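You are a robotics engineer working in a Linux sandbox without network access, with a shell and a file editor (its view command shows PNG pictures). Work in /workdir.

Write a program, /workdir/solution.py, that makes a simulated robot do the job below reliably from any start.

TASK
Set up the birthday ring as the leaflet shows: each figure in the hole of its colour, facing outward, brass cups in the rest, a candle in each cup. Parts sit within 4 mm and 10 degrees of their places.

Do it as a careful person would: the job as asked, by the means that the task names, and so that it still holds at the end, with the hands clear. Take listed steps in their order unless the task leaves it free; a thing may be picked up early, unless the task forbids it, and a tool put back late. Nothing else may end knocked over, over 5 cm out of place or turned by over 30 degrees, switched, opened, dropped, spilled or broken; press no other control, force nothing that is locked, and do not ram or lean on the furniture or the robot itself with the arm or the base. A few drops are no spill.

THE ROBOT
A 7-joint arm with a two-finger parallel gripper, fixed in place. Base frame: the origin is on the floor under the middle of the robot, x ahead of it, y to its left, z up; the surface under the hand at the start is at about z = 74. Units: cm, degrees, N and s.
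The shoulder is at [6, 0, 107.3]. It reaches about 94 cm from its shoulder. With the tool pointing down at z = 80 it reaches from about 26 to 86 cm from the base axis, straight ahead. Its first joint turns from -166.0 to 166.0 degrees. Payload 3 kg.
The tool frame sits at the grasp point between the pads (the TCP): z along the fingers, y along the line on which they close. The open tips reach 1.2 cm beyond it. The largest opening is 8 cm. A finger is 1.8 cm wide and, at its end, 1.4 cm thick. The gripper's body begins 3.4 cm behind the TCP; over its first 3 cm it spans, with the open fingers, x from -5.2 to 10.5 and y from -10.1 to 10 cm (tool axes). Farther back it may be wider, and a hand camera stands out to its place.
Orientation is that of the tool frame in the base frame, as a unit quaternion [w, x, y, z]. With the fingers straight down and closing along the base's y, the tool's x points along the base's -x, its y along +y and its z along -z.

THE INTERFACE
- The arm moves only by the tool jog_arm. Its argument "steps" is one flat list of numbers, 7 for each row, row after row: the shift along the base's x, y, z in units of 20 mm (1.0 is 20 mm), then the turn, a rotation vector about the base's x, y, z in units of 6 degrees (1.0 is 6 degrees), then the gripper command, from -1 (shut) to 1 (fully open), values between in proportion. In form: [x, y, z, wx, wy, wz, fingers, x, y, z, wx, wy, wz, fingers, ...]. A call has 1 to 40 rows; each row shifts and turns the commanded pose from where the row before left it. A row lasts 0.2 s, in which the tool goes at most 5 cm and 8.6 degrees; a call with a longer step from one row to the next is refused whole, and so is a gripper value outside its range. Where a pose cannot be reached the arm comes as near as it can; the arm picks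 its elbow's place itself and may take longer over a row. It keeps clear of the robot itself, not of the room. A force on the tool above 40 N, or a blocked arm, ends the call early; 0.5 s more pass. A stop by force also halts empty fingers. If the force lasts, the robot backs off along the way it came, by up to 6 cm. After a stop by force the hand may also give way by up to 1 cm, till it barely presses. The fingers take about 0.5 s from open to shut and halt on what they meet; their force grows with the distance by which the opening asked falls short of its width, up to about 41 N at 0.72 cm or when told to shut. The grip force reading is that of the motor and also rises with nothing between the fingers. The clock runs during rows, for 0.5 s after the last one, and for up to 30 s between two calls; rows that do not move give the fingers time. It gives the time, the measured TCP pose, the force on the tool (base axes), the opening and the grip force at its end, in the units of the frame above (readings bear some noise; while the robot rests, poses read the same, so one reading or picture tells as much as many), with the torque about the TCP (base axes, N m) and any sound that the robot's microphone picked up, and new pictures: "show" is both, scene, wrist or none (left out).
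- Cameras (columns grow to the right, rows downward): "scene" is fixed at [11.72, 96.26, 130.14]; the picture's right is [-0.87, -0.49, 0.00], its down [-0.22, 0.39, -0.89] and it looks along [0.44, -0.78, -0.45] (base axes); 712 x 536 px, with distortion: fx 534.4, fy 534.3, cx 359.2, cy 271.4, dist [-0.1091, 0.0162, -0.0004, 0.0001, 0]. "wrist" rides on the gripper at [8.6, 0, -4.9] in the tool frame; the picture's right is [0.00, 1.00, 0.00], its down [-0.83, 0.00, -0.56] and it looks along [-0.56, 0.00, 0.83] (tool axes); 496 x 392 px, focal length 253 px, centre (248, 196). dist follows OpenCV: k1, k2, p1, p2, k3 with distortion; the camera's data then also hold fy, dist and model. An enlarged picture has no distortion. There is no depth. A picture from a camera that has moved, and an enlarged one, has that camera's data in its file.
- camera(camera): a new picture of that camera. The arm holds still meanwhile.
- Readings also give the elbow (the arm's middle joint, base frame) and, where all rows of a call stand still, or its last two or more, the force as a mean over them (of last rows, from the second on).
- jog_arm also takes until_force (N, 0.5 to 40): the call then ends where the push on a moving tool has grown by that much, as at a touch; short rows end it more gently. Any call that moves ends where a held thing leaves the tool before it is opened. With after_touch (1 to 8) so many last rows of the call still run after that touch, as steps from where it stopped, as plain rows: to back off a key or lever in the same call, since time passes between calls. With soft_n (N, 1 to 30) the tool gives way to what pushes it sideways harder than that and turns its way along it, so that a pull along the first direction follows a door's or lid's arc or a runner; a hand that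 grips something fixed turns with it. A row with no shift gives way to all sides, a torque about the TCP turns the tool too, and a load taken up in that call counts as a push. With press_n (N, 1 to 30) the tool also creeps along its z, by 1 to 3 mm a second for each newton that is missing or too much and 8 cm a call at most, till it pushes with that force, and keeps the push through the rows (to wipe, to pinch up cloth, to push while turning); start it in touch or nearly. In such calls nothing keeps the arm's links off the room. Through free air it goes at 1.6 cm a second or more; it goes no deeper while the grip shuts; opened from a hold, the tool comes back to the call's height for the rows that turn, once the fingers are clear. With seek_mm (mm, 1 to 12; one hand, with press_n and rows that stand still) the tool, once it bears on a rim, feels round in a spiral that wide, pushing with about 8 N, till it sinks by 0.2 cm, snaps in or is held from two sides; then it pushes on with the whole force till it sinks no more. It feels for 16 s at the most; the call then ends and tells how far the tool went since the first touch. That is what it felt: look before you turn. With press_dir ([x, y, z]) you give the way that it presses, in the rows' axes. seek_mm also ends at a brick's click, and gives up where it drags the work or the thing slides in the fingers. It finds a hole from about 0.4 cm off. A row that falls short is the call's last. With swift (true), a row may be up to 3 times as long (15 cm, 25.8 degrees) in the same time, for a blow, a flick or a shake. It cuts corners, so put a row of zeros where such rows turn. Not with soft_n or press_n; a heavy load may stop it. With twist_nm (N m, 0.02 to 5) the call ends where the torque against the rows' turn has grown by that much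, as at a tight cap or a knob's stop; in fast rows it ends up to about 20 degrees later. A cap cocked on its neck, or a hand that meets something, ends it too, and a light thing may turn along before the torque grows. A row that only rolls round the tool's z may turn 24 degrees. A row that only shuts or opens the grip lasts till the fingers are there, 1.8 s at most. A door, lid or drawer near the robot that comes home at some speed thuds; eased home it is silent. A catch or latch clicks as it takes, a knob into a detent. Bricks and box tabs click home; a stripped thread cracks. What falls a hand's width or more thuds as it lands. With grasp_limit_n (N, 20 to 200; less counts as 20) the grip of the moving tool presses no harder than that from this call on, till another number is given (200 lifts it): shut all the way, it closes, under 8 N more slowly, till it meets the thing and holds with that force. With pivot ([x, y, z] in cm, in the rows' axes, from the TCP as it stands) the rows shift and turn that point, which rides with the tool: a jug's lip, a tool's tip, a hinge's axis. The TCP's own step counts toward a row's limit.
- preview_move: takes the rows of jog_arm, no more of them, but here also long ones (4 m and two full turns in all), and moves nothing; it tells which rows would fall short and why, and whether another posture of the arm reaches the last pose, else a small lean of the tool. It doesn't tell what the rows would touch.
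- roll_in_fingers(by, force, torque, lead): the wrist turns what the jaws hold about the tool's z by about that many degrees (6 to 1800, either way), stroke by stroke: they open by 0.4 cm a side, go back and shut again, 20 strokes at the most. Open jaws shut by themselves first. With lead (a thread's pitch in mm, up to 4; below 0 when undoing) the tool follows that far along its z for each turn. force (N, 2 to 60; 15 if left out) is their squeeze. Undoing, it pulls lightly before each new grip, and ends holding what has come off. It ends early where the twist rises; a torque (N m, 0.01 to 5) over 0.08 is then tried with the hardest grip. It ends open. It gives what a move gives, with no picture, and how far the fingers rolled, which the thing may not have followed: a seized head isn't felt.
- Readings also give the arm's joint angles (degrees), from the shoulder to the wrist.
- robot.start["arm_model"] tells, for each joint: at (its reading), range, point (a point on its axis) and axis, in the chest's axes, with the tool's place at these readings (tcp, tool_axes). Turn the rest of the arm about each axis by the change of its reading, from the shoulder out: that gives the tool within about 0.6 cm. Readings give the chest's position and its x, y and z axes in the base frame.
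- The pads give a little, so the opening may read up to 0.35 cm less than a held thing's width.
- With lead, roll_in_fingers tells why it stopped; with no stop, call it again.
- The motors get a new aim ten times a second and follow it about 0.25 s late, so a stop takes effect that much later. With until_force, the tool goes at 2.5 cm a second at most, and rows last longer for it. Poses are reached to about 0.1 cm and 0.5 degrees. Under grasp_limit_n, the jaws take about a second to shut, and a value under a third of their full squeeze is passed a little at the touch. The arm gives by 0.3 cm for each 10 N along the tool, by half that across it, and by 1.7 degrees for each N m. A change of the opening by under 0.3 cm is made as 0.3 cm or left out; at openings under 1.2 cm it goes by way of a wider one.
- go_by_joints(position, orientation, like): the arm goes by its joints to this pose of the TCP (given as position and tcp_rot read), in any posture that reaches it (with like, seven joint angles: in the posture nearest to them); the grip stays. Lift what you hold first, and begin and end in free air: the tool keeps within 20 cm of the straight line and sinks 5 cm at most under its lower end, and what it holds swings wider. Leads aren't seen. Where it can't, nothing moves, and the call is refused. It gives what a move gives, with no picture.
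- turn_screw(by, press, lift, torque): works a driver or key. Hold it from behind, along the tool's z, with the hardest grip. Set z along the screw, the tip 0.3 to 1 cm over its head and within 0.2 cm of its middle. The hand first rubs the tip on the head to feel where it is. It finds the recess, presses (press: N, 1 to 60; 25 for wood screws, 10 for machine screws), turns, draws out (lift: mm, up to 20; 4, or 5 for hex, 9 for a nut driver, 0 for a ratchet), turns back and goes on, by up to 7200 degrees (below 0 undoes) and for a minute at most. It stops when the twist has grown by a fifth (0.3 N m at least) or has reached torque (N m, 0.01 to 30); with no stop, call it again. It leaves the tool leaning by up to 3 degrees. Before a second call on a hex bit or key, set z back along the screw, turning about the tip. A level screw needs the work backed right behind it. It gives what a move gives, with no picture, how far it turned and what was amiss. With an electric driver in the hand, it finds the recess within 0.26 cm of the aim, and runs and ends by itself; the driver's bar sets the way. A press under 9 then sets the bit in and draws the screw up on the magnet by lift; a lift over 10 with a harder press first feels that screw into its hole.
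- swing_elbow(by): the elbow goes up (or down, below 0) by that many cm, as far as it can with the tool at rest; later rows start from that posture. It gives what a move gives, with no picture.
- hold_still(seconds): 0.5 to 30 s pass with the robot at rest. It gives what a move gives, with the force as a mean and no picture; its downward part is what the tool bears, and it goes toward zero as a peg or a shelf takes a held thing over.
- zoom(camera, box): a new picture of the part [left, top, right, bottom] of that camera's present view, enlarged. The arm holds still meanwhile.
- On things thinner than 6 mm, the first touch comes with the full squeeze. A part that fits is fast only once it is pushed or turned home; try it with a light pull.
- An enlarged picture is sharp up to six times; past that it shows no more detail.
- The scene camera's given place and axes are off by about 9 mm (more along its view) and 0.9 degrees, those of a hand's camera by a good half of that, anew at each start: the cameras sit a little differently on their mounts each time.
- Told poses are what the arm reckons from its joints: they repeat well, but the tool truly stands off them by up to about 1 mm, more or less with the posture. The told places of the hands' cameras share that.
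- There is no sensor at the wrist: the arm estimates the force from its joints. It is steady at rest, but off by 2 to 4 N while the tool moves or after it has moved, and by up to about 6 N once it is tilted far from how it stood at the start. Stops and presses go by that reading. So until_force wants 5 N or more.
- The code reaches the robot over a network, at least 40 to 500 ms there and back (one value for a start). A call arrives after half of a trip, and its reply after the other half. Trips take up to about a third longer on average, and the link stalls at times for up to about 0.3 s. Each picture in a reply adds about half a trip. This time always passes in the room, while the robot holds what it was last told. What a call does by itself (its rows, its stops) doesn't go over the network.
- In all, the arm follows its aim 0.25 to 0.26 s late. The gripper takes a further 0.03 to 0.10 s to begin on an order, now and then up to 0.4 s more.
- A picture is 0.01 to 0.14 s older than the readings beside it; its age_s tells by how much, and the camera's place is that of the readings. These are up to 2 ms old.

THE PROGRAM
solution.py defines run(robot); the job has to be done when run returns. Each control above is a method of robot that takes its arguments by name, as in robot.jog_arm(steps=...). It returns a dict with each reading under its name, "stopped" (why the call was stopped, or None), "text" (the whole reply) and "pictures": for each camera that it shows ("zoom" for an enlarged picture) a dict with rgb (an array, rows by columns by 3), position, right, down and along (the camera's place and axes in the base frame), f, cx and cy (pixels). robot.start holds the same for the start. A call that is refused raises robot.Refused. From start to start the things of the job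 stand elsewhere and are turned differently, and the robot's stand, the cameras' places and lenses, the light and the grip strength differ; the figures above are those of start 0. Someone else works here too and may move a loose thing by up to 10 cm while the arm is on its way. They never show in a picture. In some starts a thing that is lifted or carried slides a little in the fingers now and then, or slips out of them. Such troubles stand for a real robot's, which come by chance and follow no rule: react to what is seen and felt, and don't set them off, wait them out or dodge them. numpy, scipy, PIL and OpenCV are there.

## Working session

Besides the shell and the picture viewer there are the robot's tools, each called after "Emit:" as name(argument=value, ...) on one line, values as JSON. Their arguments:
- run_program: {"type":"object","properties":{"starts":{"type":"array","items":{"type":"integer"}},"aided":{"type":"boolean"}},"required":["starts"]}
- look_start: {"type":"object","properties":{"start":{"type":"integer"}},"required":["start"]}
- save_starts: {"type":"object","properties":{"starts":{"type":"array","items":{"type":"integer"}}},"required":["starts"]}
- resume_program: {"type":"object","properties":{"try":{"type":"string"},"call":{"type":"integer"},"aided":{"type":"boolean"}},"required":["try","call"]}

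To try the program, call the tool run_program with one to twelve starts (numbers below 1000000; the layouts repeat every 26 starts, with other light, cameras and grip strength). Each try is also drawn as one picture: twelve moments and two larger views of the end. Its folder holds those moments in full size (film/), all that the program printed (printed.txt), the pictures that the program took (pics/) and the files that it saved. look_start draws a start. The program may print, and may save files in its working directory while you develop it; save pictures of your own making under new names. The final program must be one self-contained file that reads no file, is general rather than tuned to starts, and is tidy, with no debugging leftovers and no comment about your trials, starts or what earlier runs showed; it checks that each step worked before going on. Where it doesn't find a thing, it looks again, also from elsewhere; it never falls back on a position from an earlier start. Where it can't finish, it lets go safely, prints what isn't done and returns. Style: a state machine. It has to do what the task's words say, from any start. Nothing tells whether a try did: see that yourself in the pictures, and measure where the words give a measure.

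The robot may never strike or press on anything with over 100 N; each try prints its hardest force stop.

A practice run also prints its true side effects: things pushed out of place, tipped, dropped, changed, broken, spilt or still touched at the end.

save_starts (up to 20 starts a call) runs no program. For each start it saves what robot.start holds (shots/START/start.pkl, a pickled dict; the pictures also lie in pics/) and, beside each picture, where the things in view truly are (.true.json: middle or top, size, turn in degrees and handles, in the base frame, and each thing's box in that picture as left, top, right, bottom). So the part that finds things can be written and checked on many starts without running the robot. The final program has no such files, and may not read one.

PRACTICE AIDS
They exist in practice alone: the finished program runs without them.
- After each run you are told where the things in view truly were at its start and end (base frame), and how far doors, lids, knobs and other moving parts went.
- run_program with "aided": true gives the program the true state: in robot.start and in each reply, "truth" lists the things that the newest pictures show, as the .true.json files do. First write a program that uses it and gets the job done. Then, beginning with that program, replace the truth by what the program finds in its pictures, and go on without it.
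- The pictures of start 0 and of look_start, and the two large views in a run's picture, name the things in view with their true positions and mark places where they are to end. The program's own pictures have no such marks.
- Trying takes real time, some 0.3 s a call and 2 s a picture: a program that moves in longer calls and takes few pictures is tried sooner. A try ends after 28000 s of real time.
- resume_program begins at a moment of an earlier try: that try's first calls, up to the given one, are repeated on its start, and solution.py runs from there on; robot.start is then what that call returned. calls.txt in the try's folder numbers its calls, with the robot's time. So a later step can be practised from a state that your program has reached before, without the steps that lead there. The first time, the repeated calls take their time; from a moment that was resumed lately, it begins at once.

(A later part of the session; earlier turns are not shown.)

View /workdir/tmp/plan.png

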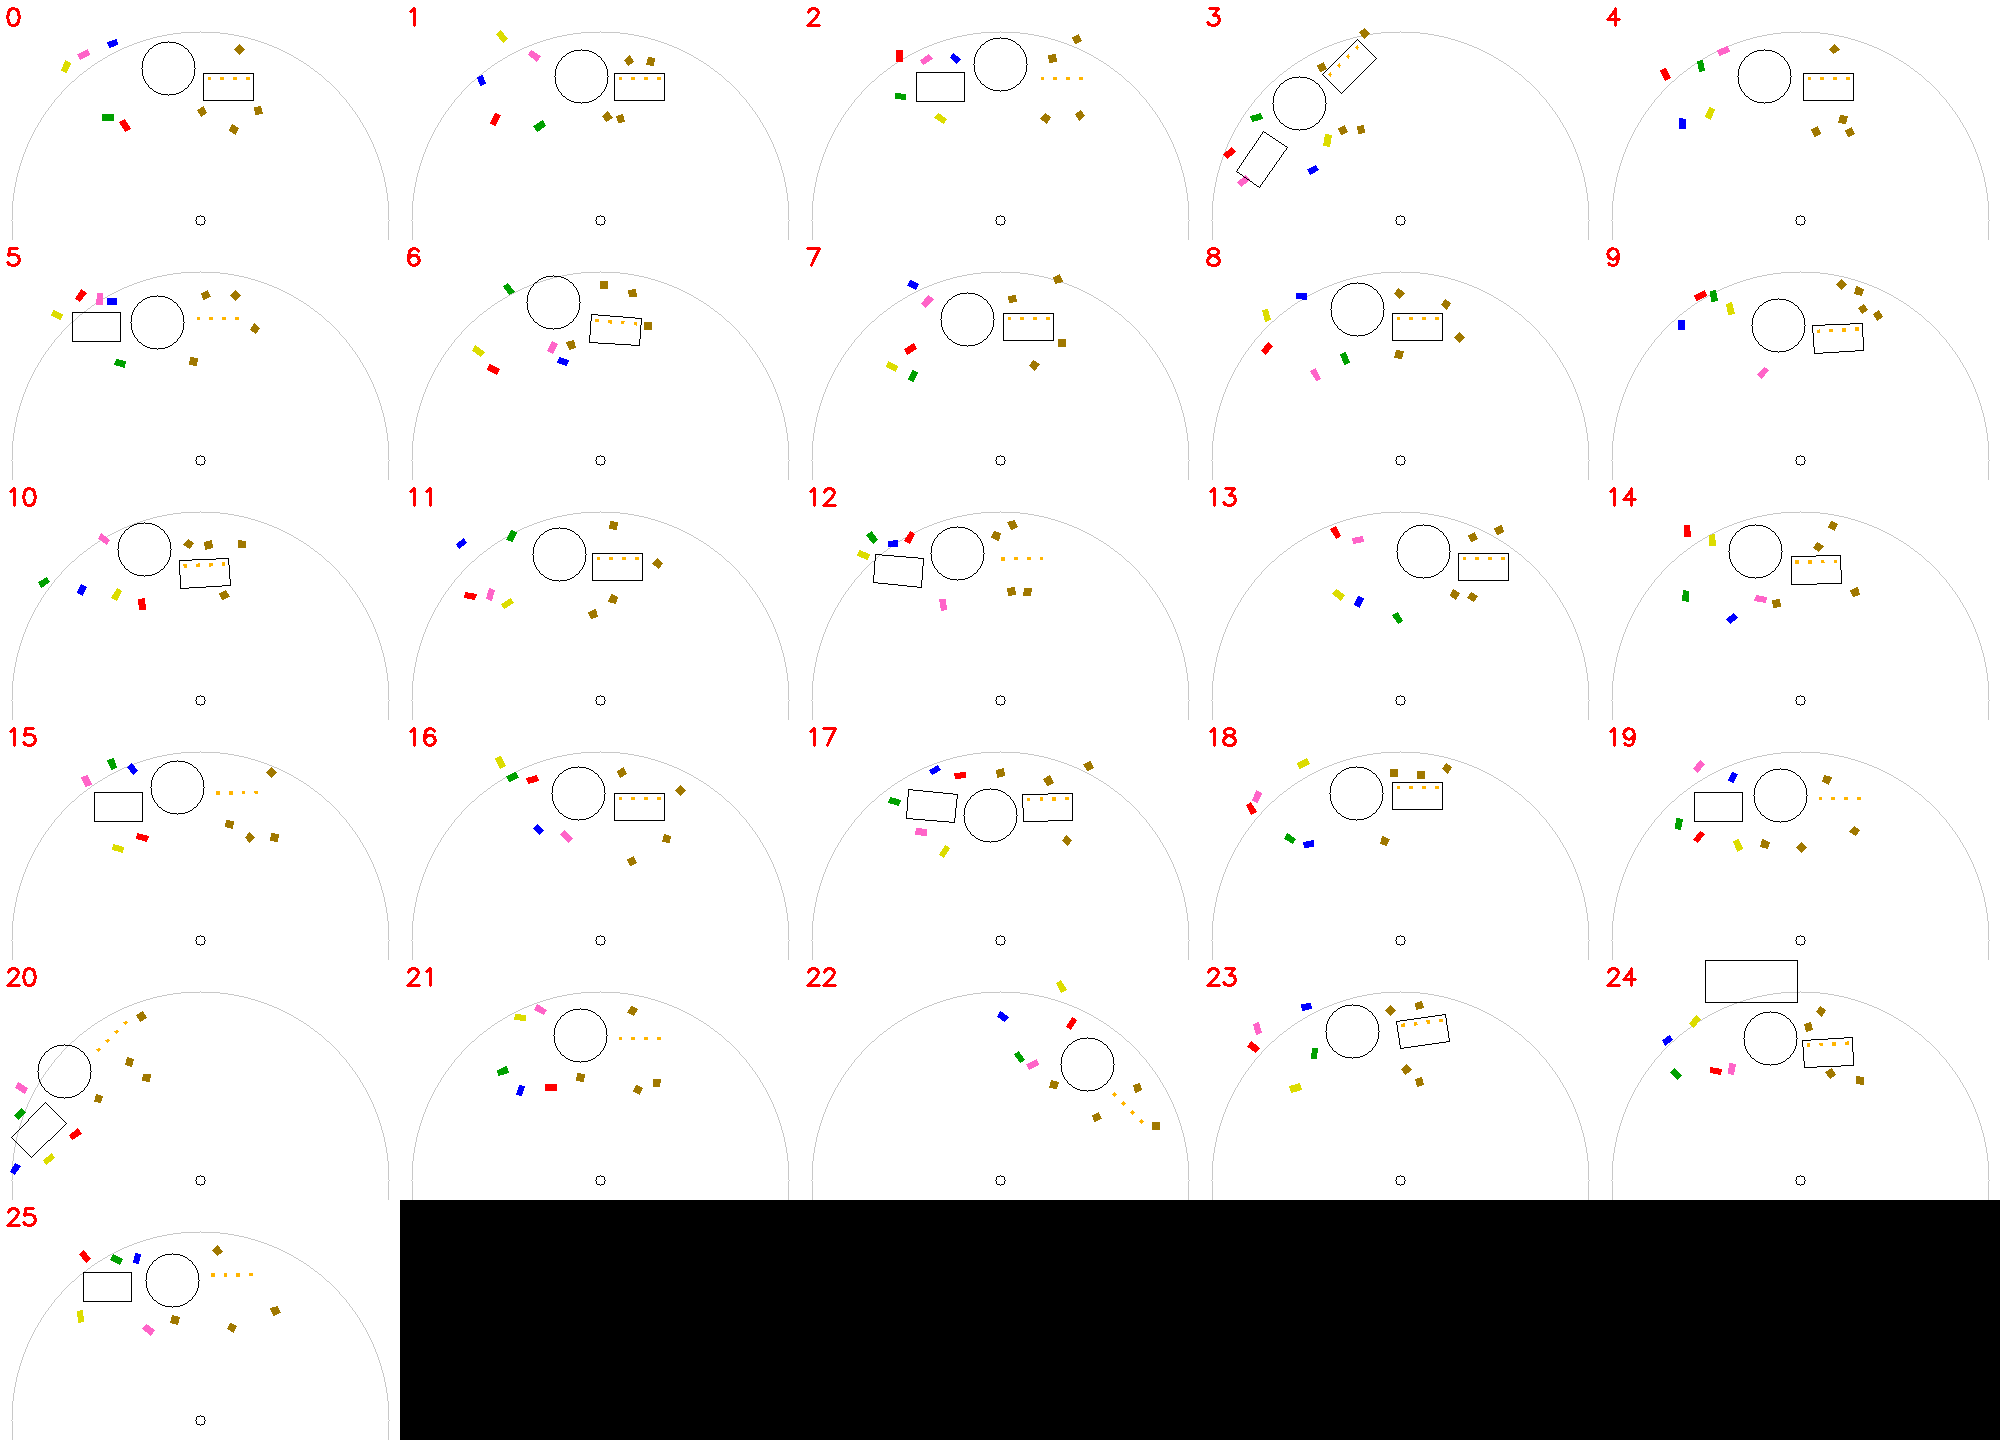

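View /workdir/tmp/m_scene_9.png

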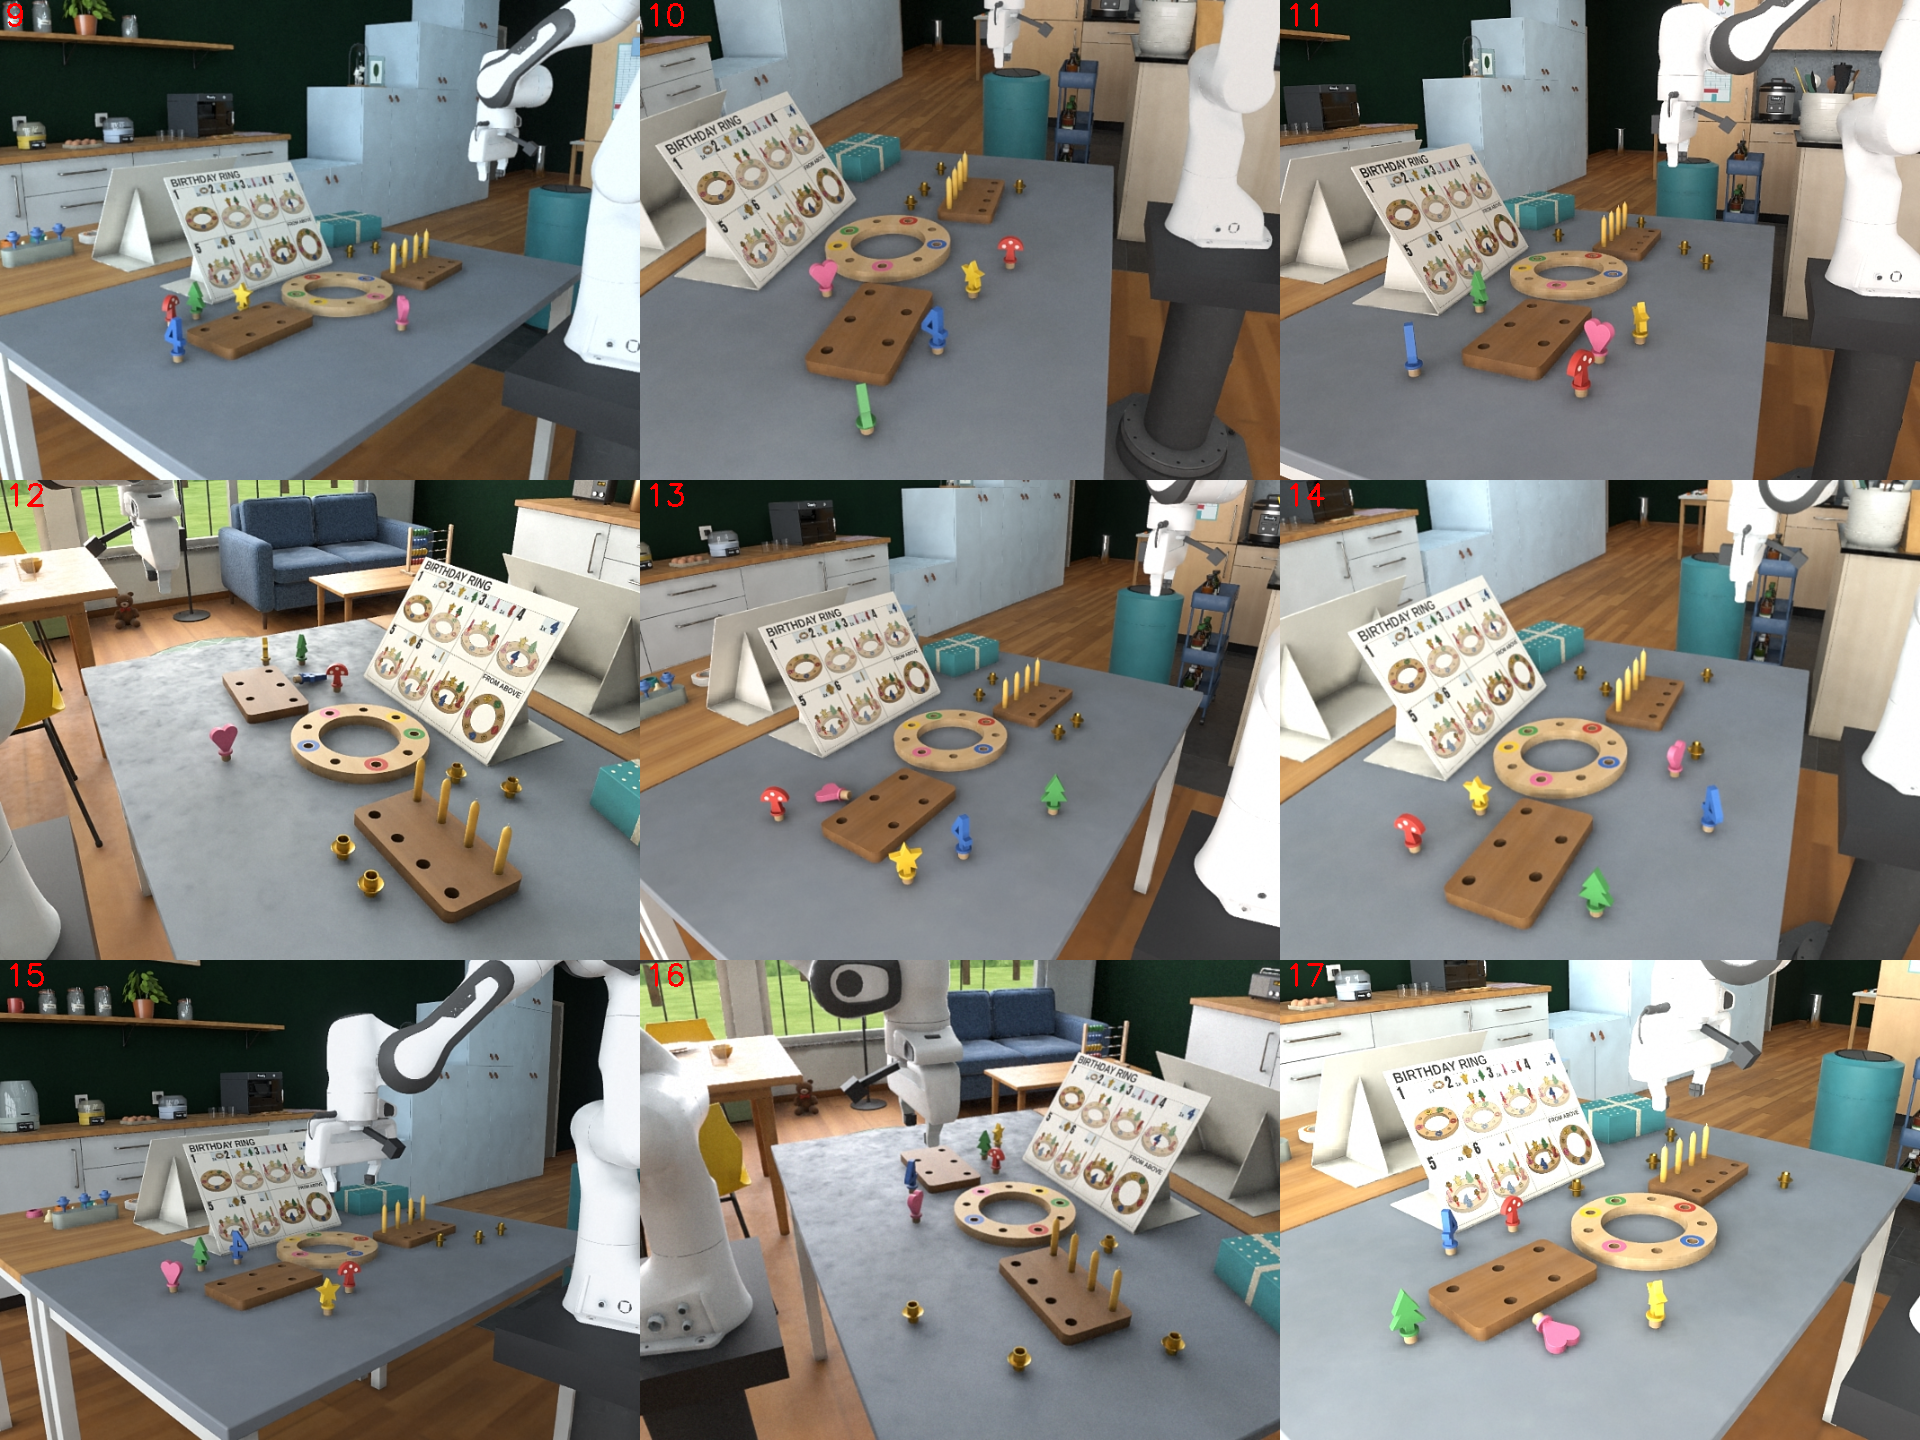

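```bash
cd /workdir; mkdir -p dev; cat > dev/base.py <<'E'
import numpy as np, pickle, time, os
from scipy.spatial.transform import Rotation as Rot
def quat2R(q): return Rot.from_quat([q[1],q[2],q[3],q[0]]).as_matrix()
DOWN=np.diag([-1.,1,-1])
def Rz(a): return Rot.from_euler('z',a,degrees=True).as_matrix()
def Ry(a): return Rot.from_euler('y',a,degrees=True).as_matrix()
def Rx(a): return Rot.from_euler('x',a,degrees=True).as_matrix()
CAMP=np.array([8.6,0,-4.9]); CAMA=np.array([-.5624,0,.8269])
class Arm:
    def __init__(s,robot):
        s.r=robot; s.last=robot.start; s.g=1; s.log=[]
    @property
    def p(s): return np.array(s.last['position'])
    @property
    def R(s): return quat2R(s.last['tcp_rot'])
    def go(s,p,R=None,g=None,step=4.,**kw):
        R=s.R if R is None else R
        if g is not None: s.g=g
        d=np.array(p)-s.p; w=Rot.from_matrix(R@s.R.T).as_rotvec(degrees=True)
        n=int(max(1,np.ceil(np.linalg.norm(d)/step),np.ceil(np.linalg.norm(w)/8)))
        s.last=s.r.jog_arm(steps=[float(v) for v in list(d/n/2)+list(w/n/6)+[s.g]]*n,**kw)
        print('go',np.round(p,2),'->',s.last['position'],s.last['stopped'],s.last['time'],s.last['contact_force'],s.last['joint angles'])
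        return s.last
    def lookat(s,t,dist,yaw,pitch):
        R=Rz(yaw)@Ry(pitch)@DOWN
        p=np.array(t)-R@CAMA*dist-R@CAMP
        return s.go(p,R)
    def zoomat(s,t,rad,tag):
        R=s.R; c=s.p+R@CAMP; al=R@CAMA; ri=R[:,1]; do=np.cross(al,ri)
        d=np.array(t)-c; z=d@al; u=248+253*(d@ri)/z; v=196+253*(d@do)/z; h=253*rad/z
        box=[int(u-h*1.265),int(v-h),int(u+h*1.265),int(v+h)]
        r=s.r.zoom(camera='wrist',box=box)
        s.log.append(dict(tag=tag,box=box,reply=r,pose=s.last))
        return r
    def save(s): pickle.dump(s.log,open('log.pkl','wb'))
E
cat dev/base.py > solution.py; cat >> solution.py <<'E'
def run(robot):
    a=Arm(robot); print(os.getcwd(), os.listdir('.'), os.cpu_count(), [m for m in dir(robot) if m[0]!='_'])
    T={t['name']:t for t in robot.start['truth']}
    print(T['birthday ring'])
    a.lookat([92,15,85],45,0,-20)
    r=a.zoomat([92,15,85],20,'leaflet'); print({k:v for k,v in r.items() if k not in('pictures',)}); print({k:(v if k!='rgb' else v.shape) for k,v in r['pictures']['zoom'].items()})
    for y in (26,4):
      for x,z in ((89,80),(96,91)):
        a.zoomat([x,y,z],9.5,'leaf')
    c=[68.8,14.5,76.1]
    a.lookat(c,32,0,25)
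    a.zoomat(c,14,'ring')
    t=[43,34.1,77.2]
    a.lookat(t,20,0,0); a.zoomat(t,4.5,'toad')
    t=[46.7,41.8,75]
    a.zoomat(t,4.5,'tree')
    a.go(a.p+[0,0,8])
    t=[49.4,-1,75.6]
    a.lookat(t,20,0,0); a.zoomat(t,2.7,'cup')
    t=[64.3,-4.3,79]
    a.zoomat(t,5,'candle')
    r=robot.zoom(camera='scene',box=[100,280,260,440]); print(r['pictures']['zoom']['rgb'].shape)
    r=robot.zoom(camera='scene',box=[300,340,410,420]); print(r['pictures']['zoom']['rgb'].shape)
    print(robot.preview_move(steps=[30,0,0,0,0,0,1]))
    a.save()
E
```

```text
(no output)
```

Emit:
run_program(starts=[0], aided=true)

```text
start 0: the program ran to its end; ended at 21 s after 18 calls; force stops 0; side effects: none; picture: runs/004_start0/film.png
truly, at the start (base frame, cm): birthday ring middle [68.8, 14.5, 75.0], turned -101.0 degrees; wooden number middle [80.1, 39.7, 77.9], turned -72.0 degrees; wooden tree middle [46.7, 41.8, 75.0], turned -90.0 degrees; wooden toadstool middle [43.0, 34.1, 77.2], turned -149.0 degrees; wooden heart middle [75.1, 52.8, 77.3], turned -62.0 degrees; wooden star middle [69.6, 60.9, 77.5], turned -27.0 degrees; brass cup middle [41.2, -15.4, 75.6], turned -119.0 degrees; beeswax candle middle [64.3, -4.3, 79.0], turned -90.0 degrees; brass cup middle [77.4, -18.0, 75.6], turned -43.0 degrees; beeswax candle middle [64.3, -10.1, 79.0], turned -90.0 degrees; brass cup middle [49.4, -1.0, 75.6], turned 32.0 degrees; beeswax candle middle [64.3, -15.9, 79.0], turned -90.0 degrees; brass cup middle [49.8, -26.5, 75.6], turned -166.0 degrees; beeswax candle middle [64.3, -21.7, 79.0], turned -90.0 degrees; candle block middle [60.5, -13.0, 75.0], turned -90.0 degrees
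truly, at the end (base frame, cm): birthday ring middle [68.8, 14.5, 75.0], turned -101.0 degrees; wooden number middle [80.1, 39.7, 77.9], turned -72.0 degrees; wooden tree middle [46.7, 41.8, 75.0], turned -90.0 degrees; wooden toadstool middle [43.0, 34.1, 77.2], turned -149.0 degrees; wooden heart middle [75.1, 52.8, 77.3], turned -62.0 degrees; wooden star middle [69.6, 60.9, 77.5], turned -27.0 degrees; brass cup middle [41.2, -15.4, 75.6], turned -119.0 degrees; beeswax candle middle [64.3, -4.3, 79.0], turned -90.0 degrees; brass cup middle [77.4, -18.0, 75.6], turned -43.0 degrees; beeswax candle middle [64.3, -10.1, 79.0], turned -90.0 degrees; brass cup middle [49.4, -1.0, 75.6], turned 32.0 degrees; beeswax candle middle [64.3, -15.9, 79.0], turned -90.0 degrees; brass cup middle [49.8, -26.5, 75.6], turned -166.0 degrees; beeswax candle middle [64.3, -21.7, 79.0], turned -90.0 degrees; candle block middle [60.5, -13.0, 75.0], turned -90.0 degrees
 -1.   87.24] -> [46.73, -0.94, 87.34] None 18.3 [-0.9, 0.6, -0.6] [6.4, -0.8, -7.8, 154.9, -0.3, 26.0, -1.2]
(539, 712, 3)
(539, 712, 3)
{'stopped': None, 'text': 'would fall short: row 1 (row 1: the arm is stretched; short by 20.0 cm and 0.0 degrees; no clear posture reaches the last pose from here)', 'would fall short': 'row 1 (row 1: the arm is stretched; short by 20.0 cm and 0.0 degrees; no clear posture reaches the last pose from here)', 'truth': [{'name': 'birthday ring', 'centre': [68.8, 14.5, 75.0], 'size': [25.0, 25.0, 2.1], 'yaw': -101.0, 'tilt': 0, 'foot_top_z': [74.0, 76.1]}, {'name': 'wooden number', 'centre': [80.1, 39.7, 77.9], 'size': [4.2, 2.5, 7.9], 'yaw': -72.0, 'tilt': 0, 'foot_top_z': [74.0, 81.9]}, {'name': 'wooden tree', 'centre': [46.7, 41.8, 75.0], 'size': [4.6, 2.5, 7.9], 'yaw': -90.0, 'tilt':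 96, 'foot_top_z': [73.0, 77.0]}, {'name': 'wooden toadstool', 'centre': [43.0, 34.1, 77.2], 'size': [4.8, 2.5, 6.5], 'yaw': -149.0, 'tilt': 0, 'foot_top_z': [74.0, 80.5]}, {'name': 'wooden heart', 'centre': [75.1, 52.8, 77.3], 'size': [4.8, 2.5, 6.6], 'yaw': -62.0, 'tilt': 0, 'foot_top_z': [74.0, 80.6]}, {'name': 'wooden star', 'centre': [69.6, 60.9, 77.5], 'size': [4.8, 2.5, 7.1], 'yaw': -27.0, 'tilt': 0, 'foot_top_z': [74.0, 81.1]}, {'name': 'brass cup', 'centre': [41.2, -15.4, 75.6], 'size': [3.2, 3.1, 3.2], 'yaw': -119.0, 'tilt': 0, 'foot_top_z': [74.0, 77.2]}, {'name': 'beeswax candle', 'centre': [64.3, -4.3, 79.0], 'size': [1.2, 1.2, 9.0], 'yaw': -90.0, 'tilt': 0, 'foot_top_z': [74.5, 83.5]}, {'name': 'brass cup', 'centre': [77.4, -18.0, 75.6], 'size': [3.2, 3.1, 3.2], 'yaw': -43.0, 'tilt': 0, 'foot_top_z': [74.0, 77.2]}, {'name': 'beeswax candle', 'centre': [64.3, -10.1, 79.0], 'size': [1.2, 1.2, 9.0], 'yaw': -90.0, 'tilt': 0, 'foot_top_z': [74.5, 83.5]}, {'name': 'brass cup', 'centre': [49.4, -1.0, 75.6], 'size': [3.2, 3.1, 3.2], 'yaw': 32.0, 'tilt': 0, 'foot_top_z': [74.0, 77.2]}, {'name': 'beeswax candle', 'centre': [64.3, -15.9, 79.0], 'size': [1.2, 1.2, 9.0], 'yaw': -90.0, 'tilt': 0, 'foot_top_z': [74.5, 83.5]}, {'name': 'brass cup', 'centre': [49.8, -26.5, 75.6], 'size': [3.2, 3.1, 3.2], 'yaw': -166.0, 'tilt': 0, 'foot_top_z': [74.0, 77.2]}, {'name': 'beeswax candle', 'centre': [64.3, -21.7, 79.0], 'size': [1.2, 1.2, 9.0], 'yaw': -90.0, 'tilt': 0, 'foot_top_z': [74.5, 83.5]}, {'name': 'candle block', 'centre': [60.5, -13.0, 75.0], 'size': [22.5, 12.5, 2.1], 'yaw': -90.0, 'tilt': 0, 'foot_top_z': [74.0, 76.1]}], 'pictures': {}}
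```

```bash
cd /workdir; ls -R runs/004_start0 | head -60; cut -c1-700 runs/004_start0/printed.txt | head -14; cat runs/004_start0/calls.txt | cut -c1-150 | head -8
cat > dev/mont.py <<'E'
import sys,cv2,numpy as np
def mont(files,out,cols=3,w=600,rot=False):
    ims=[cv2.imread(f) if isinstance(f,str) else f for f in files]
    if rot: ims=[i[::-1,::-1] for i in ims]
    h=int(w*ims[0].shape[0]/ims[0].shape[1])
    ims=[cv2.resize(i,(w,h),interpolation=cv2.INTER_AREA if i.shape[1]>w else cv2.INTER_CUBIC) for i in ims]
    while len(ims)%cols: ims.append(ims[0]*0)
    cv2.imwrite(out,np.vstack([np.hstack(ims[i:i+cols]) for i in range(0,len(ims),cols)]))
if __name__=='__main__':
    mont(sys.argv[5:],sys.argv[1],int(sys.argv[2]),int(sys.argv[3]),sys.argv[4]=='r')
E
python3 dev/mont.py tmp/a.png 4 496 r runs/004_start0/pics/*zoom*.png
```

```text
runs/004_start0:
calls.txt
film
film.png
log.pkl
pics
printed.txt
solution.py

runs/004_start0/film:
00_0s.png
01_0s.png
02_5s.png
03_5s.png
04_5s.png
05_12s.png
06_12s.png
07_18s.png
08_18s.png
09_18s.png
10_21s.png
11_21s.png

runs/004_start0/pics:
000_scene.json
000_scene.png
000_wrist.json
000_wrist.png
002_zoom.json
002_zoom.png
003_zoom.json
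003_zoom.png
004_zoom.json
004_zoom.png
005_zoom.json
005_zoom.png
006_zoom.json
006_zoom.png
009_zoom.json
009_zoom.png
012_zoom.json
012_zoom.png
013_zoom.json
013_zoom.png
017_zoom.json
017_zoom.png
018_zoom.json
018_zoom.png
019_zoom.json
019_zoom.png
020_zoom.json
020_zoom.png
/workdir/runs/004_start0 ['.link', 'solution.py', 'printed.txt', 'pics'] 2 ['Refused', 'start']
{'name': 'birthday ring', 'centre': [68.8, 14.5, 75.0], 'size': [25.0, 25.0, 2.1], 'yaw': -101.0, 'tilt': 0, 'foot_top_z': [74.0, 76.1]}
go [ 65.25  15.   109.65] -> [65.31, 14.99, 109.59] None 3.0 [-0.2, -1.2, -1.5] [10.4, 1.1, 4.7, 119.5, -8.5, 40.5, 20.7]
{'stopped': None, 'text': '1.74 times; it has an f, cx and cy of its own', '1.74 times; it has an f, cx and cy of its own': '', 'truth': [{'name': 'birthday ring', 'centre': [68.8, 14.5, 75.0], 'size': [25.0, 25.0, 2.1], 'yaw': -101.0, 'tilt': 0, 'foot_top_z': [74.0, 76.1]}, {'name': 'wooden number', 'centre': [80.1, 39.7, 77.9], 'size': [4.2, 2.5, 7.9], 'yaw': -72.0, 'tilt': 0, 'foot_top_z': [74.0, 81.9]}, {'name': 'wooden tree', 'centre': [46.7, 41.8, 75.0], 'size': [4.6, 2.5, 7.9], 'yaw': -90.0, 'tilt': 96, 'foot_top_z': [73.0, 77.0]}, {'name': 'wooden toadstool', 'centre': [43.0, 34.1, 77.2], 'size': [4.8, 2.5, 6.5], 'yaw': -149.0, 'tilt': 0, 'foot_top_z': [74.0, 80.5]}, {'name': 'wooden
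{'position': array([ 55.61,  14.94, 111.31]), 'right': array([-3.e-04,  1.e+00, -7.e-03]), 'down': array([0.5856, 0.0057, 0.8105]), 'along': array([ 0.8105, -0.0038, -0.5856]), 'f': 440.2, 'cx': 247.1, 'cy': 196.9, 'age_s': 0.028, 'rgb': (392, 496, 3)}
go [69.4  14.5  99.61] -> [69.33, 14.57, 99.7] None 8.1 [-0.2, -1.9, -1.3] [8.0, 39.4, 4.9, 69.3, 2.4, 95.6, 12.4]
go [40.35 34.1  88.84] -> [40.32, 34.09, 88.82] None 11.8 [1.6, -0.2, -0.4] [28.4, 7.5, 16.0, 140.5, -3.9, 32.4, 47.4]
go [40.32 34.09 96.82] -> [40.35, 34.01, 96.68] None 14.8 [0.0, 0.1, -0.8] [27.9, -2.5, 16.9, 138.2, 1.1, 44.3, 43.8]
go [46.75 -1.   87.24] -> [46.73, -0.94, 87.34] None 18.3 [-0.9, 0.6, -0.6] [6.4, -0.8, -7.8, 154.9, -0.3, 26.0, -1.2]
(539, 712, 3)
(539, 712, 3)
{'stopped': None, 'text': 'would fall short: row 1 (row 1: the arm is stretched; short by 20.0 cm and 0.0 degrees; no clear posture reaches the last pose from here)', 'would fall short': 'row 1 (row 1: the arm is stretched; short by 20.0 cm and 0.0 degrees; no clear posture reaches the last pose from here)', 'truth': [{'name': 'birthday ring', 'centre': [68.8, 14.5, 75.0], 'size': [25.0, 25.0, 2.1], 'yaw': -101.0, 'tilt': 0, 'foot_top_z': [74.0, 76.1]}, {'name': 'wooden number', 'centre': [80.1, 39.7, 77.9], 'size': [4.2, 2.5, 7.9], 'yaw': -72.0, 'tilt': 0, 'foot_top_z': [74.0, 81.9]}, {'name': 'wooden tree', 'centre': [46.7, 41.8, 75.0], 'size': [4.6, 2.5, 7.9], 'yaw': -90.0, 'tilt': 96, 'f
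1 3.0 s jog_arm
2 3.3 s zoom
3 3.8 s zoom
4 4.2 s zoom
5 4.7 s zoom
6 5.2 s zoom
7 8.1 s jog_arm
8 8.5 s zoom
```

View /workdir/tmp/a.png

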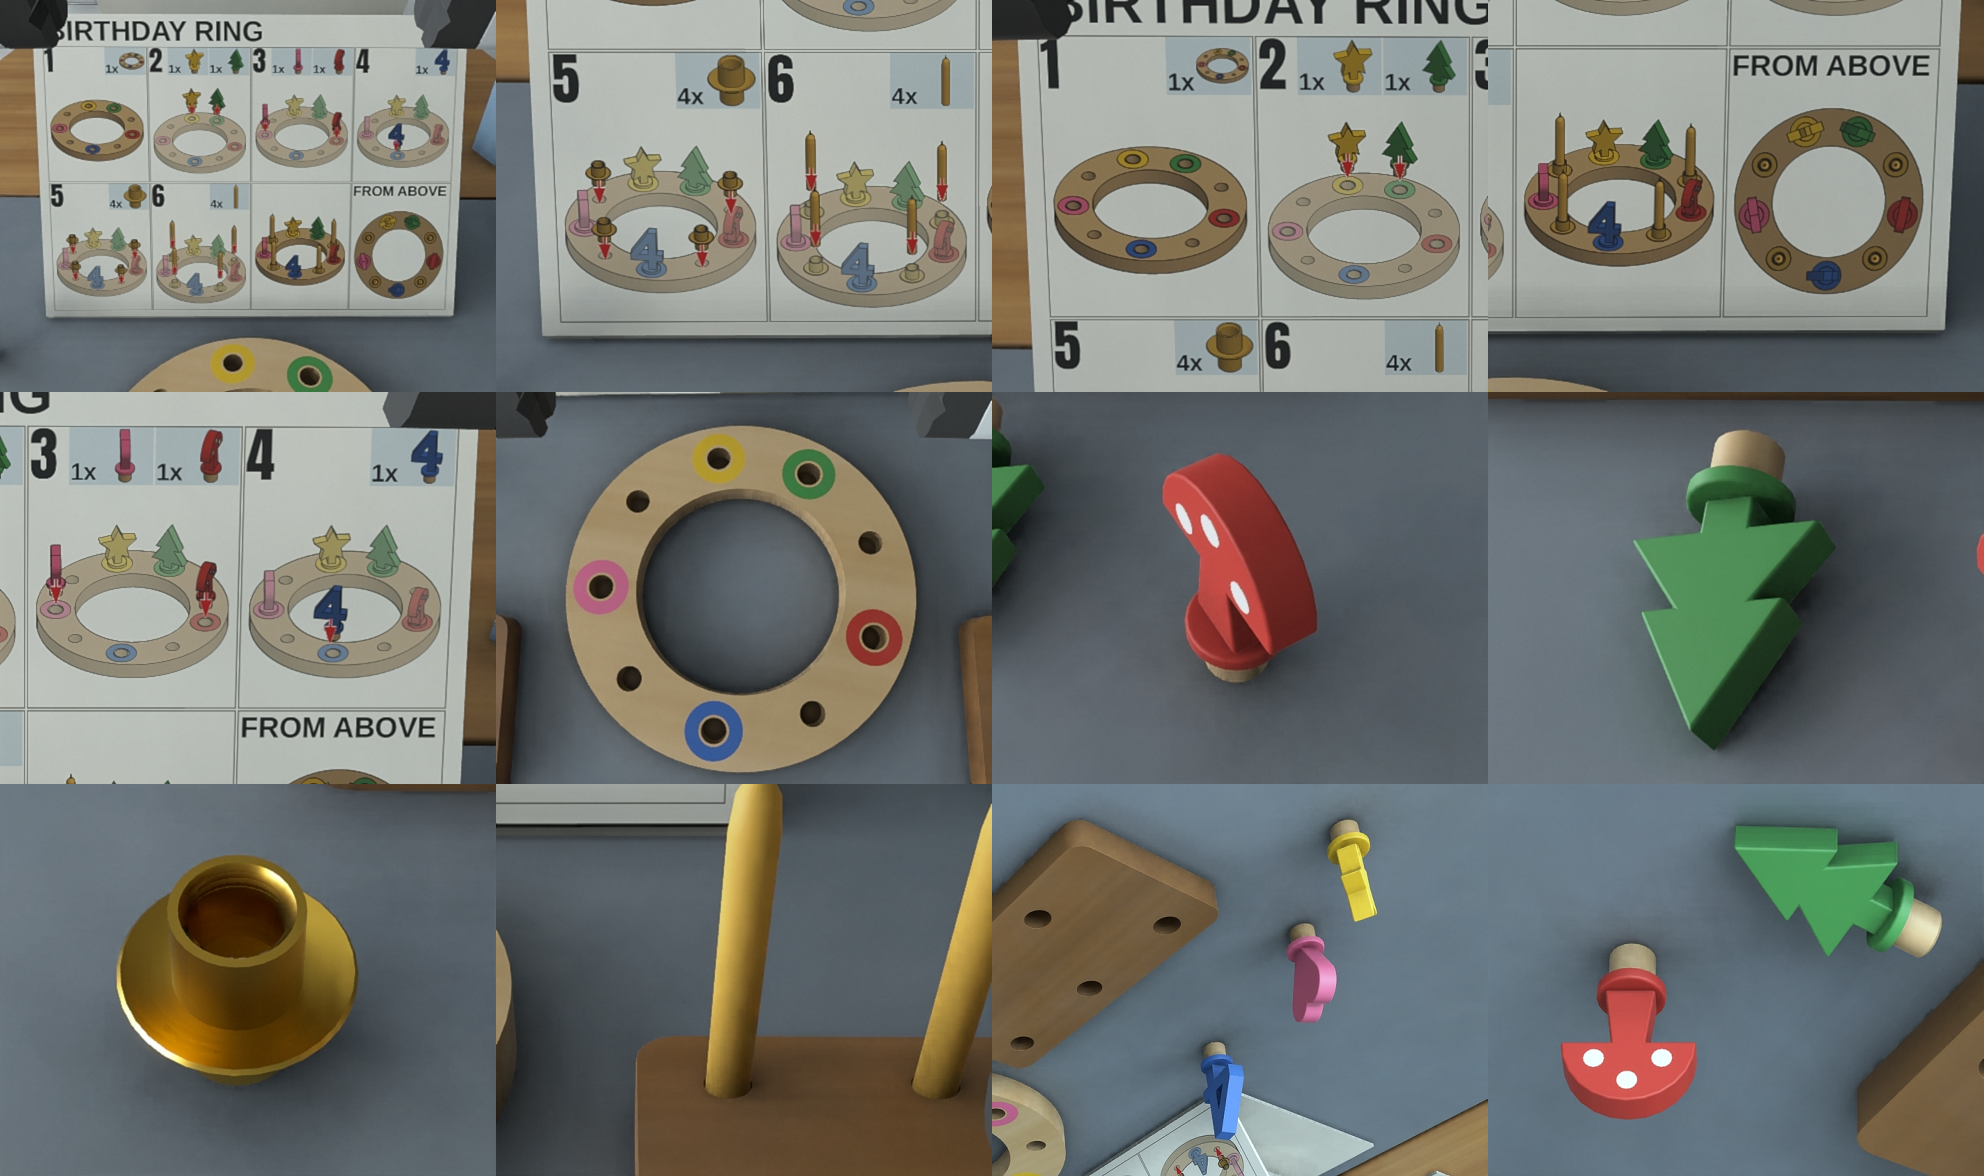

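```bash
cd /workdir; sed -i "s/^        print('go'.*$/        s.log.append(dict(tag='go',p=p,R=R,reply=s.last))/" dev/base.py; cat dev/base.py > solution.py; cat >> solution.py <<'E'
def szoom(a,t,rad,tag):
    c=a.r.start['pictures']['scene']; d=np.array(t)-c['position']; z=d@c['along']
    x,y=d@c['right']/z,d@c['down']/z; r2=x*x+y*y; k=1+c['dist'][0]*r2+c['dist'][1]*r2*r2
    u=c['cx']+c['f']*x*k; v=c['cy']+c['f']*y*k; h=c['f']*rad/z
    r=a.r.zoom(camera='scene',box=[max(0,int(u-h*1.32)),max(0,int(v-h)),int(u+h*1.32),int(v+h)])
    a.log.append(dict(tag=tag,reply=r,pose=a.last))
def run(robot):
    t0=time.time()
    a=Arm(robot)
    T={t['name']:t for t in robot.start['truth']}
    cam=robot.start['pictures']['scene']['position']
    p=np.array([48,-15,93.]); d=p-cam; az=np.degrees(np.arctan2(d[1],d[0]))
    try:
      for yaw in (az-90,az,az+90):
        a.go(p,Rz(yaw)@DOWN,g=1); szoom(a,p+[0,0,8],13,'hand'); szoom(a,p+[0,0,2],5.5,'finger')
      a.go(p,Rz(az)@DOWN,g=-1); szoom(a,p+[0,0,2],5.5,'finger'); a.zoomat(p,3,'tips')
      a.go(p+[0,0,2],Rz(az)@Ry(70)@DOWN,g=1); szoom(a,p+[0,0,5],13,'hand')
      a.go(p+[0,0,5],DOWN)
      c=np.array(T['birthday ring']['centre'])+[0,0,1]
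      for yaw,pitch,dist in ((0,0,30),(0,25,26),(-70,10,28),(80,10,28),(150,25,33),(20,-15,32)):
        a.lookat(c,dist,yaw,pitch); a.zoomat(c,14,'ring')
      for n in ('tree','toadstool','heart','number','star'):
        t=T['wooden '+n]; az=np.degrees(np.arctan2(t['centre'][1],t['centre'][0]-6))
        ys=sorted(((t['yaw']+k-az+110)%360-110+az) for k in (90,-90,0))
        for yaw in ys:
          if yaw-az>200: continue
          a.lookat(t['centre'],24,yaw,-10); a.zoomat(t['centre'],4.2,n)
        a.lookat(t['centre'],26,az+45,-10)
      t=[46.1,-9.4,75.6]
      for yaw,pitch in ((0,-35),(-60,0),(0,33)):
        a.lookat(t,22,yaw,pitch); a.zoomat(t,2.9,'cup')
      t=[64.3,-26.7,79.5]
      a.go(a.p+[0,0,5])
      for yaw,pitch in ((0,-35),(60,0)):
        a.lookat(t,22,yaw,pitch); a.zoomat(t,5,'candle')
    finally:
      a.save()
    print(time.time()-t0)
E
```

```text
(no output)
```

Emit:
run_program(starts=[1], aided=true)

```text
start 1: the program crashed; ended at 15 s after 12 calls; force stops 0; side effects: none; picture: runs/005_start1/film.png
truly, at the start (base frame, cm): birthday ring middle [65.1, 8.2, 75.0], turned -93.0 degrees; wooden number middle [63.4, 53.9, 77.9], turned -160.0 degrees; wooden tree middle [42.7, 27.4, 77.9], turned -56.0 degrees; wooden toadstool middle [45.6, 47.5, 77.2], turned -23.0 degrees; wooden heart middle [74.7, 29.9, 77.3], turned 53.0 degrees; wooden star middle [83.4, 44.5, 77.5], turned 41.0 degrees; brass cup middle [46.9, -3.3, 75.6], turned 37.0 degrees; beeswax candle middle [64.3, -9.3, 79.0], turned -90.0 degrees; brass cup middle [72.4, -13.2, 75.6], turned -53.0 degrees; beeswax candle middle [64.3, -15.1, 79.0], turned -90.0 degrees; brass cup middle [46.1, -9.4, 75.6], turned 16.0 degrees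; beeswax candle middle [64.3, -20.9, 79.0], turned -90.0 degrees; brass cup middle [72.2, -23.1, 75.6], turned -10.0 degrees; beeswax candle middle [64.3, -26.7, 79.0], turned -90.0 degrees; candle block middle [60.5, -18.0, 75.0], turned -90.0 degrees
truly, at the end (base frame, cm): birthday ring middle [65.1, 8.2, 75.0], turned -93.0 degrees; wooden number middle [63.4, 53.9, 77.9], turned -160.0 degrees; wooden tree middle [42.7, 27.4, 77.9], turned -56.0 degrees; wooden toadstool middle [45.6, 47.5, 77.2], turned -23.0 degrees; wooden heart middle [74.7, 29.9, 77.3], turned 53.0 degrees; wooden star middle [83.4, 44.5, 77.5], turned 41.0 degrees; brass cup middle [46.9, -3.3, 75.6], turned 37.0 degrees; beeswax candle middle [64.3, -9.3, 79.0], turned -90.0 degrees; brass cup middle [72.4, -13.2, 75.6], turned -53.0 degrees; beeswax candle middle [64.3, -15.1, 79.0], turned -90.0 degrees; brass cup middle [46.1, -9.4, 75.6], turned 16.0 degrees; beeswax candle middle [64.3, -20.9, 79.0], turned -90.0 degrees; brass cup middle [72.2, -23.1, 75.6], turned -10.0 degrees; beeswax candle middle [64.3, -26.7, 79.0], turned -90.0 degrees; candle block middle [60.5, -18.0, 75.0], turned -90.0 degrees
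Traceback (most recent call last):
  File "solution.py", line 51, in run
    a.go(p,Rz(az)@DOWN,g=-1); szoom(a,p+[0,0,2],5.5,'finger'); a.zoomat(p,3,'tips')
                                                               ~~~~~~~~^^^^^^^^^^^^
  File "solution.py", line 32, in zoomat
    r=s.r.zoom(camera='wrist',box=box)
Refused: 406 is not a number from 0 to 392
```

```bash
cd /workdir; ls runs; f=(runs/*5_start1/pics/*zoom*.png); echo ${#f[@]}; python3 dev/mont.py tmp/a.png 3 640 n ${f[@]:0:9}; python3 dev/mont.py tmp/b.png 5 400 r ${f[@]:15}
```

```text
002_start1
004_start0
005_start1
7Traceback (most recent call last):
  File "/workdir/dev/mont.py", line 10, in <module>
    mont(sys.argv[5:],sys.argv[1],int(sys.argv[2]),int(sys.argv[3]),sys.argv[4]=='r')
    ~~~~^^^^^^^^^^^^^^^^^^^^^^^^^^^^^^^^^^^^^^^^^^^^^^^^^^^^^^^^^^^^^^^^^^^^^^^^^^^^^
  File "/workdir/dev/mont.py", line 5, in mont
    h=int(w*ims[0].shape[0]/ims[0].shape[1])
            ~~~^^^
IndexError: list index out of range
```

```bash
cd /workdir; for f in dev/base.py solution.py; do sed -i "s/^        box=\[int(u-h\*1.265).*/        h=min(h,195); u=np.clip(u,h*1.265,496-h*1.265); v=np.clip(v,h,392-h); box=[int(u-h*1.265),int(v-h),int(u+h*1.265),int(v+h)]/" $f; done
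```

```text
(no output)
```

Emit:
run_program(starts=[1], aided=true)

```text
start 1: the program ran to its end; ended at 130 s after 71 calls; force stops 0; side effects: none; picture: runs/006_start1/film.png
truly, at the start (base frame, cm): birthday ring middle [65.1, 8.2, 75.0], turned -93.0 degrees; wooden number middle [63.4, 53.9, 77.9], turned -160.0 degrees; wooden tree middle [42.7, 27.4, 77.9], turned -56.0 degrees; wooden toadstool middle [45.6, 47.5, 77.2], turned -23.0 degrees; wooden heart middle [74.7, 29.9, 77.3], turned 53.0 degrees; wooden star middle [83.4, 44.5, 77.5], turned 41.0 degrees; brass cup middle [46.9, -3.3, 75.6], turned 37.0 degrees; beeswax candle middle [64.3, -9.3, 79.0], turned -90.0 degrees; brass cup middle [72.4, -13.2, 75.6], turned -53.0 degrees; beeswax candle middle [64.3, -15.1, 79.0], turned -90.0 degrees; brass cup middle [46.1, -9.4, 75.6], turned 16.0 degrees; beeswax candle middle [64.3, -20.9, 79.0], turned -90.0 degrees; brass cup middle [72.2, -23.1, 75.6], turned -10.0 degrees; beeswax candle middle [64.3, -26.7, 79.0], turned -90.0 degrees; candle block middle [60.5, -18.0, 75.0], turned -90.0 degrees
truly, at the end (base frame, cm): birthday ring middle [65.1, 8.2, 75.0], turned -93.0 degrees; wooden number middle [63.4, 53.9, 77.9], turned -160.0 degrees; wooden tree middle [42.7, 27.4, 77.9], turned -56.0 degrees; wooden toadstool middle [45.6, 47.5, 77.2], turned -23.0 degrees; brass cup middle [46.9, -3.3, 75.6], turned 37.0 degrees; beeswax candle middle [64.3, -9.3, 79.0], turned -90.0 degrees; brass cup middle [72.4, -13.2, 75.6], turned -53.0 degrees; beeswax candle middle [64.3, -15.1, 79.0], turned -90.0 degrees; brass cup middle [46.1, -9.4, 75.6], turned 16.0 degrees; beeswax candle middle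 [64.3, -20.9, 79.0], turned -90.0 degrees; brass cup middle [72.2, -23.1, 75.6], turned -10.0 degrees; beeswax candle middle [64.3, -26.7, 79.0], turned -90.0 degrees; candle block middle [60.5, -18.0, 75.0], turned -90.0 degrees; wrapped present middle [94.5, -34.5, 77.5], turned -101.0 degrees
132.84173917770386
```

```bash
cd /workdir; f=(runs/*6_start1/pics/*zoom*.png); echo ${#f[@]}; python3 dev/mont.py tmp/a.png 3 640 n ${f[@]:0:9}; python3 dev/mont.py tmp/b.png 5 400 r ${f[@]:15}
```

```text
34
```

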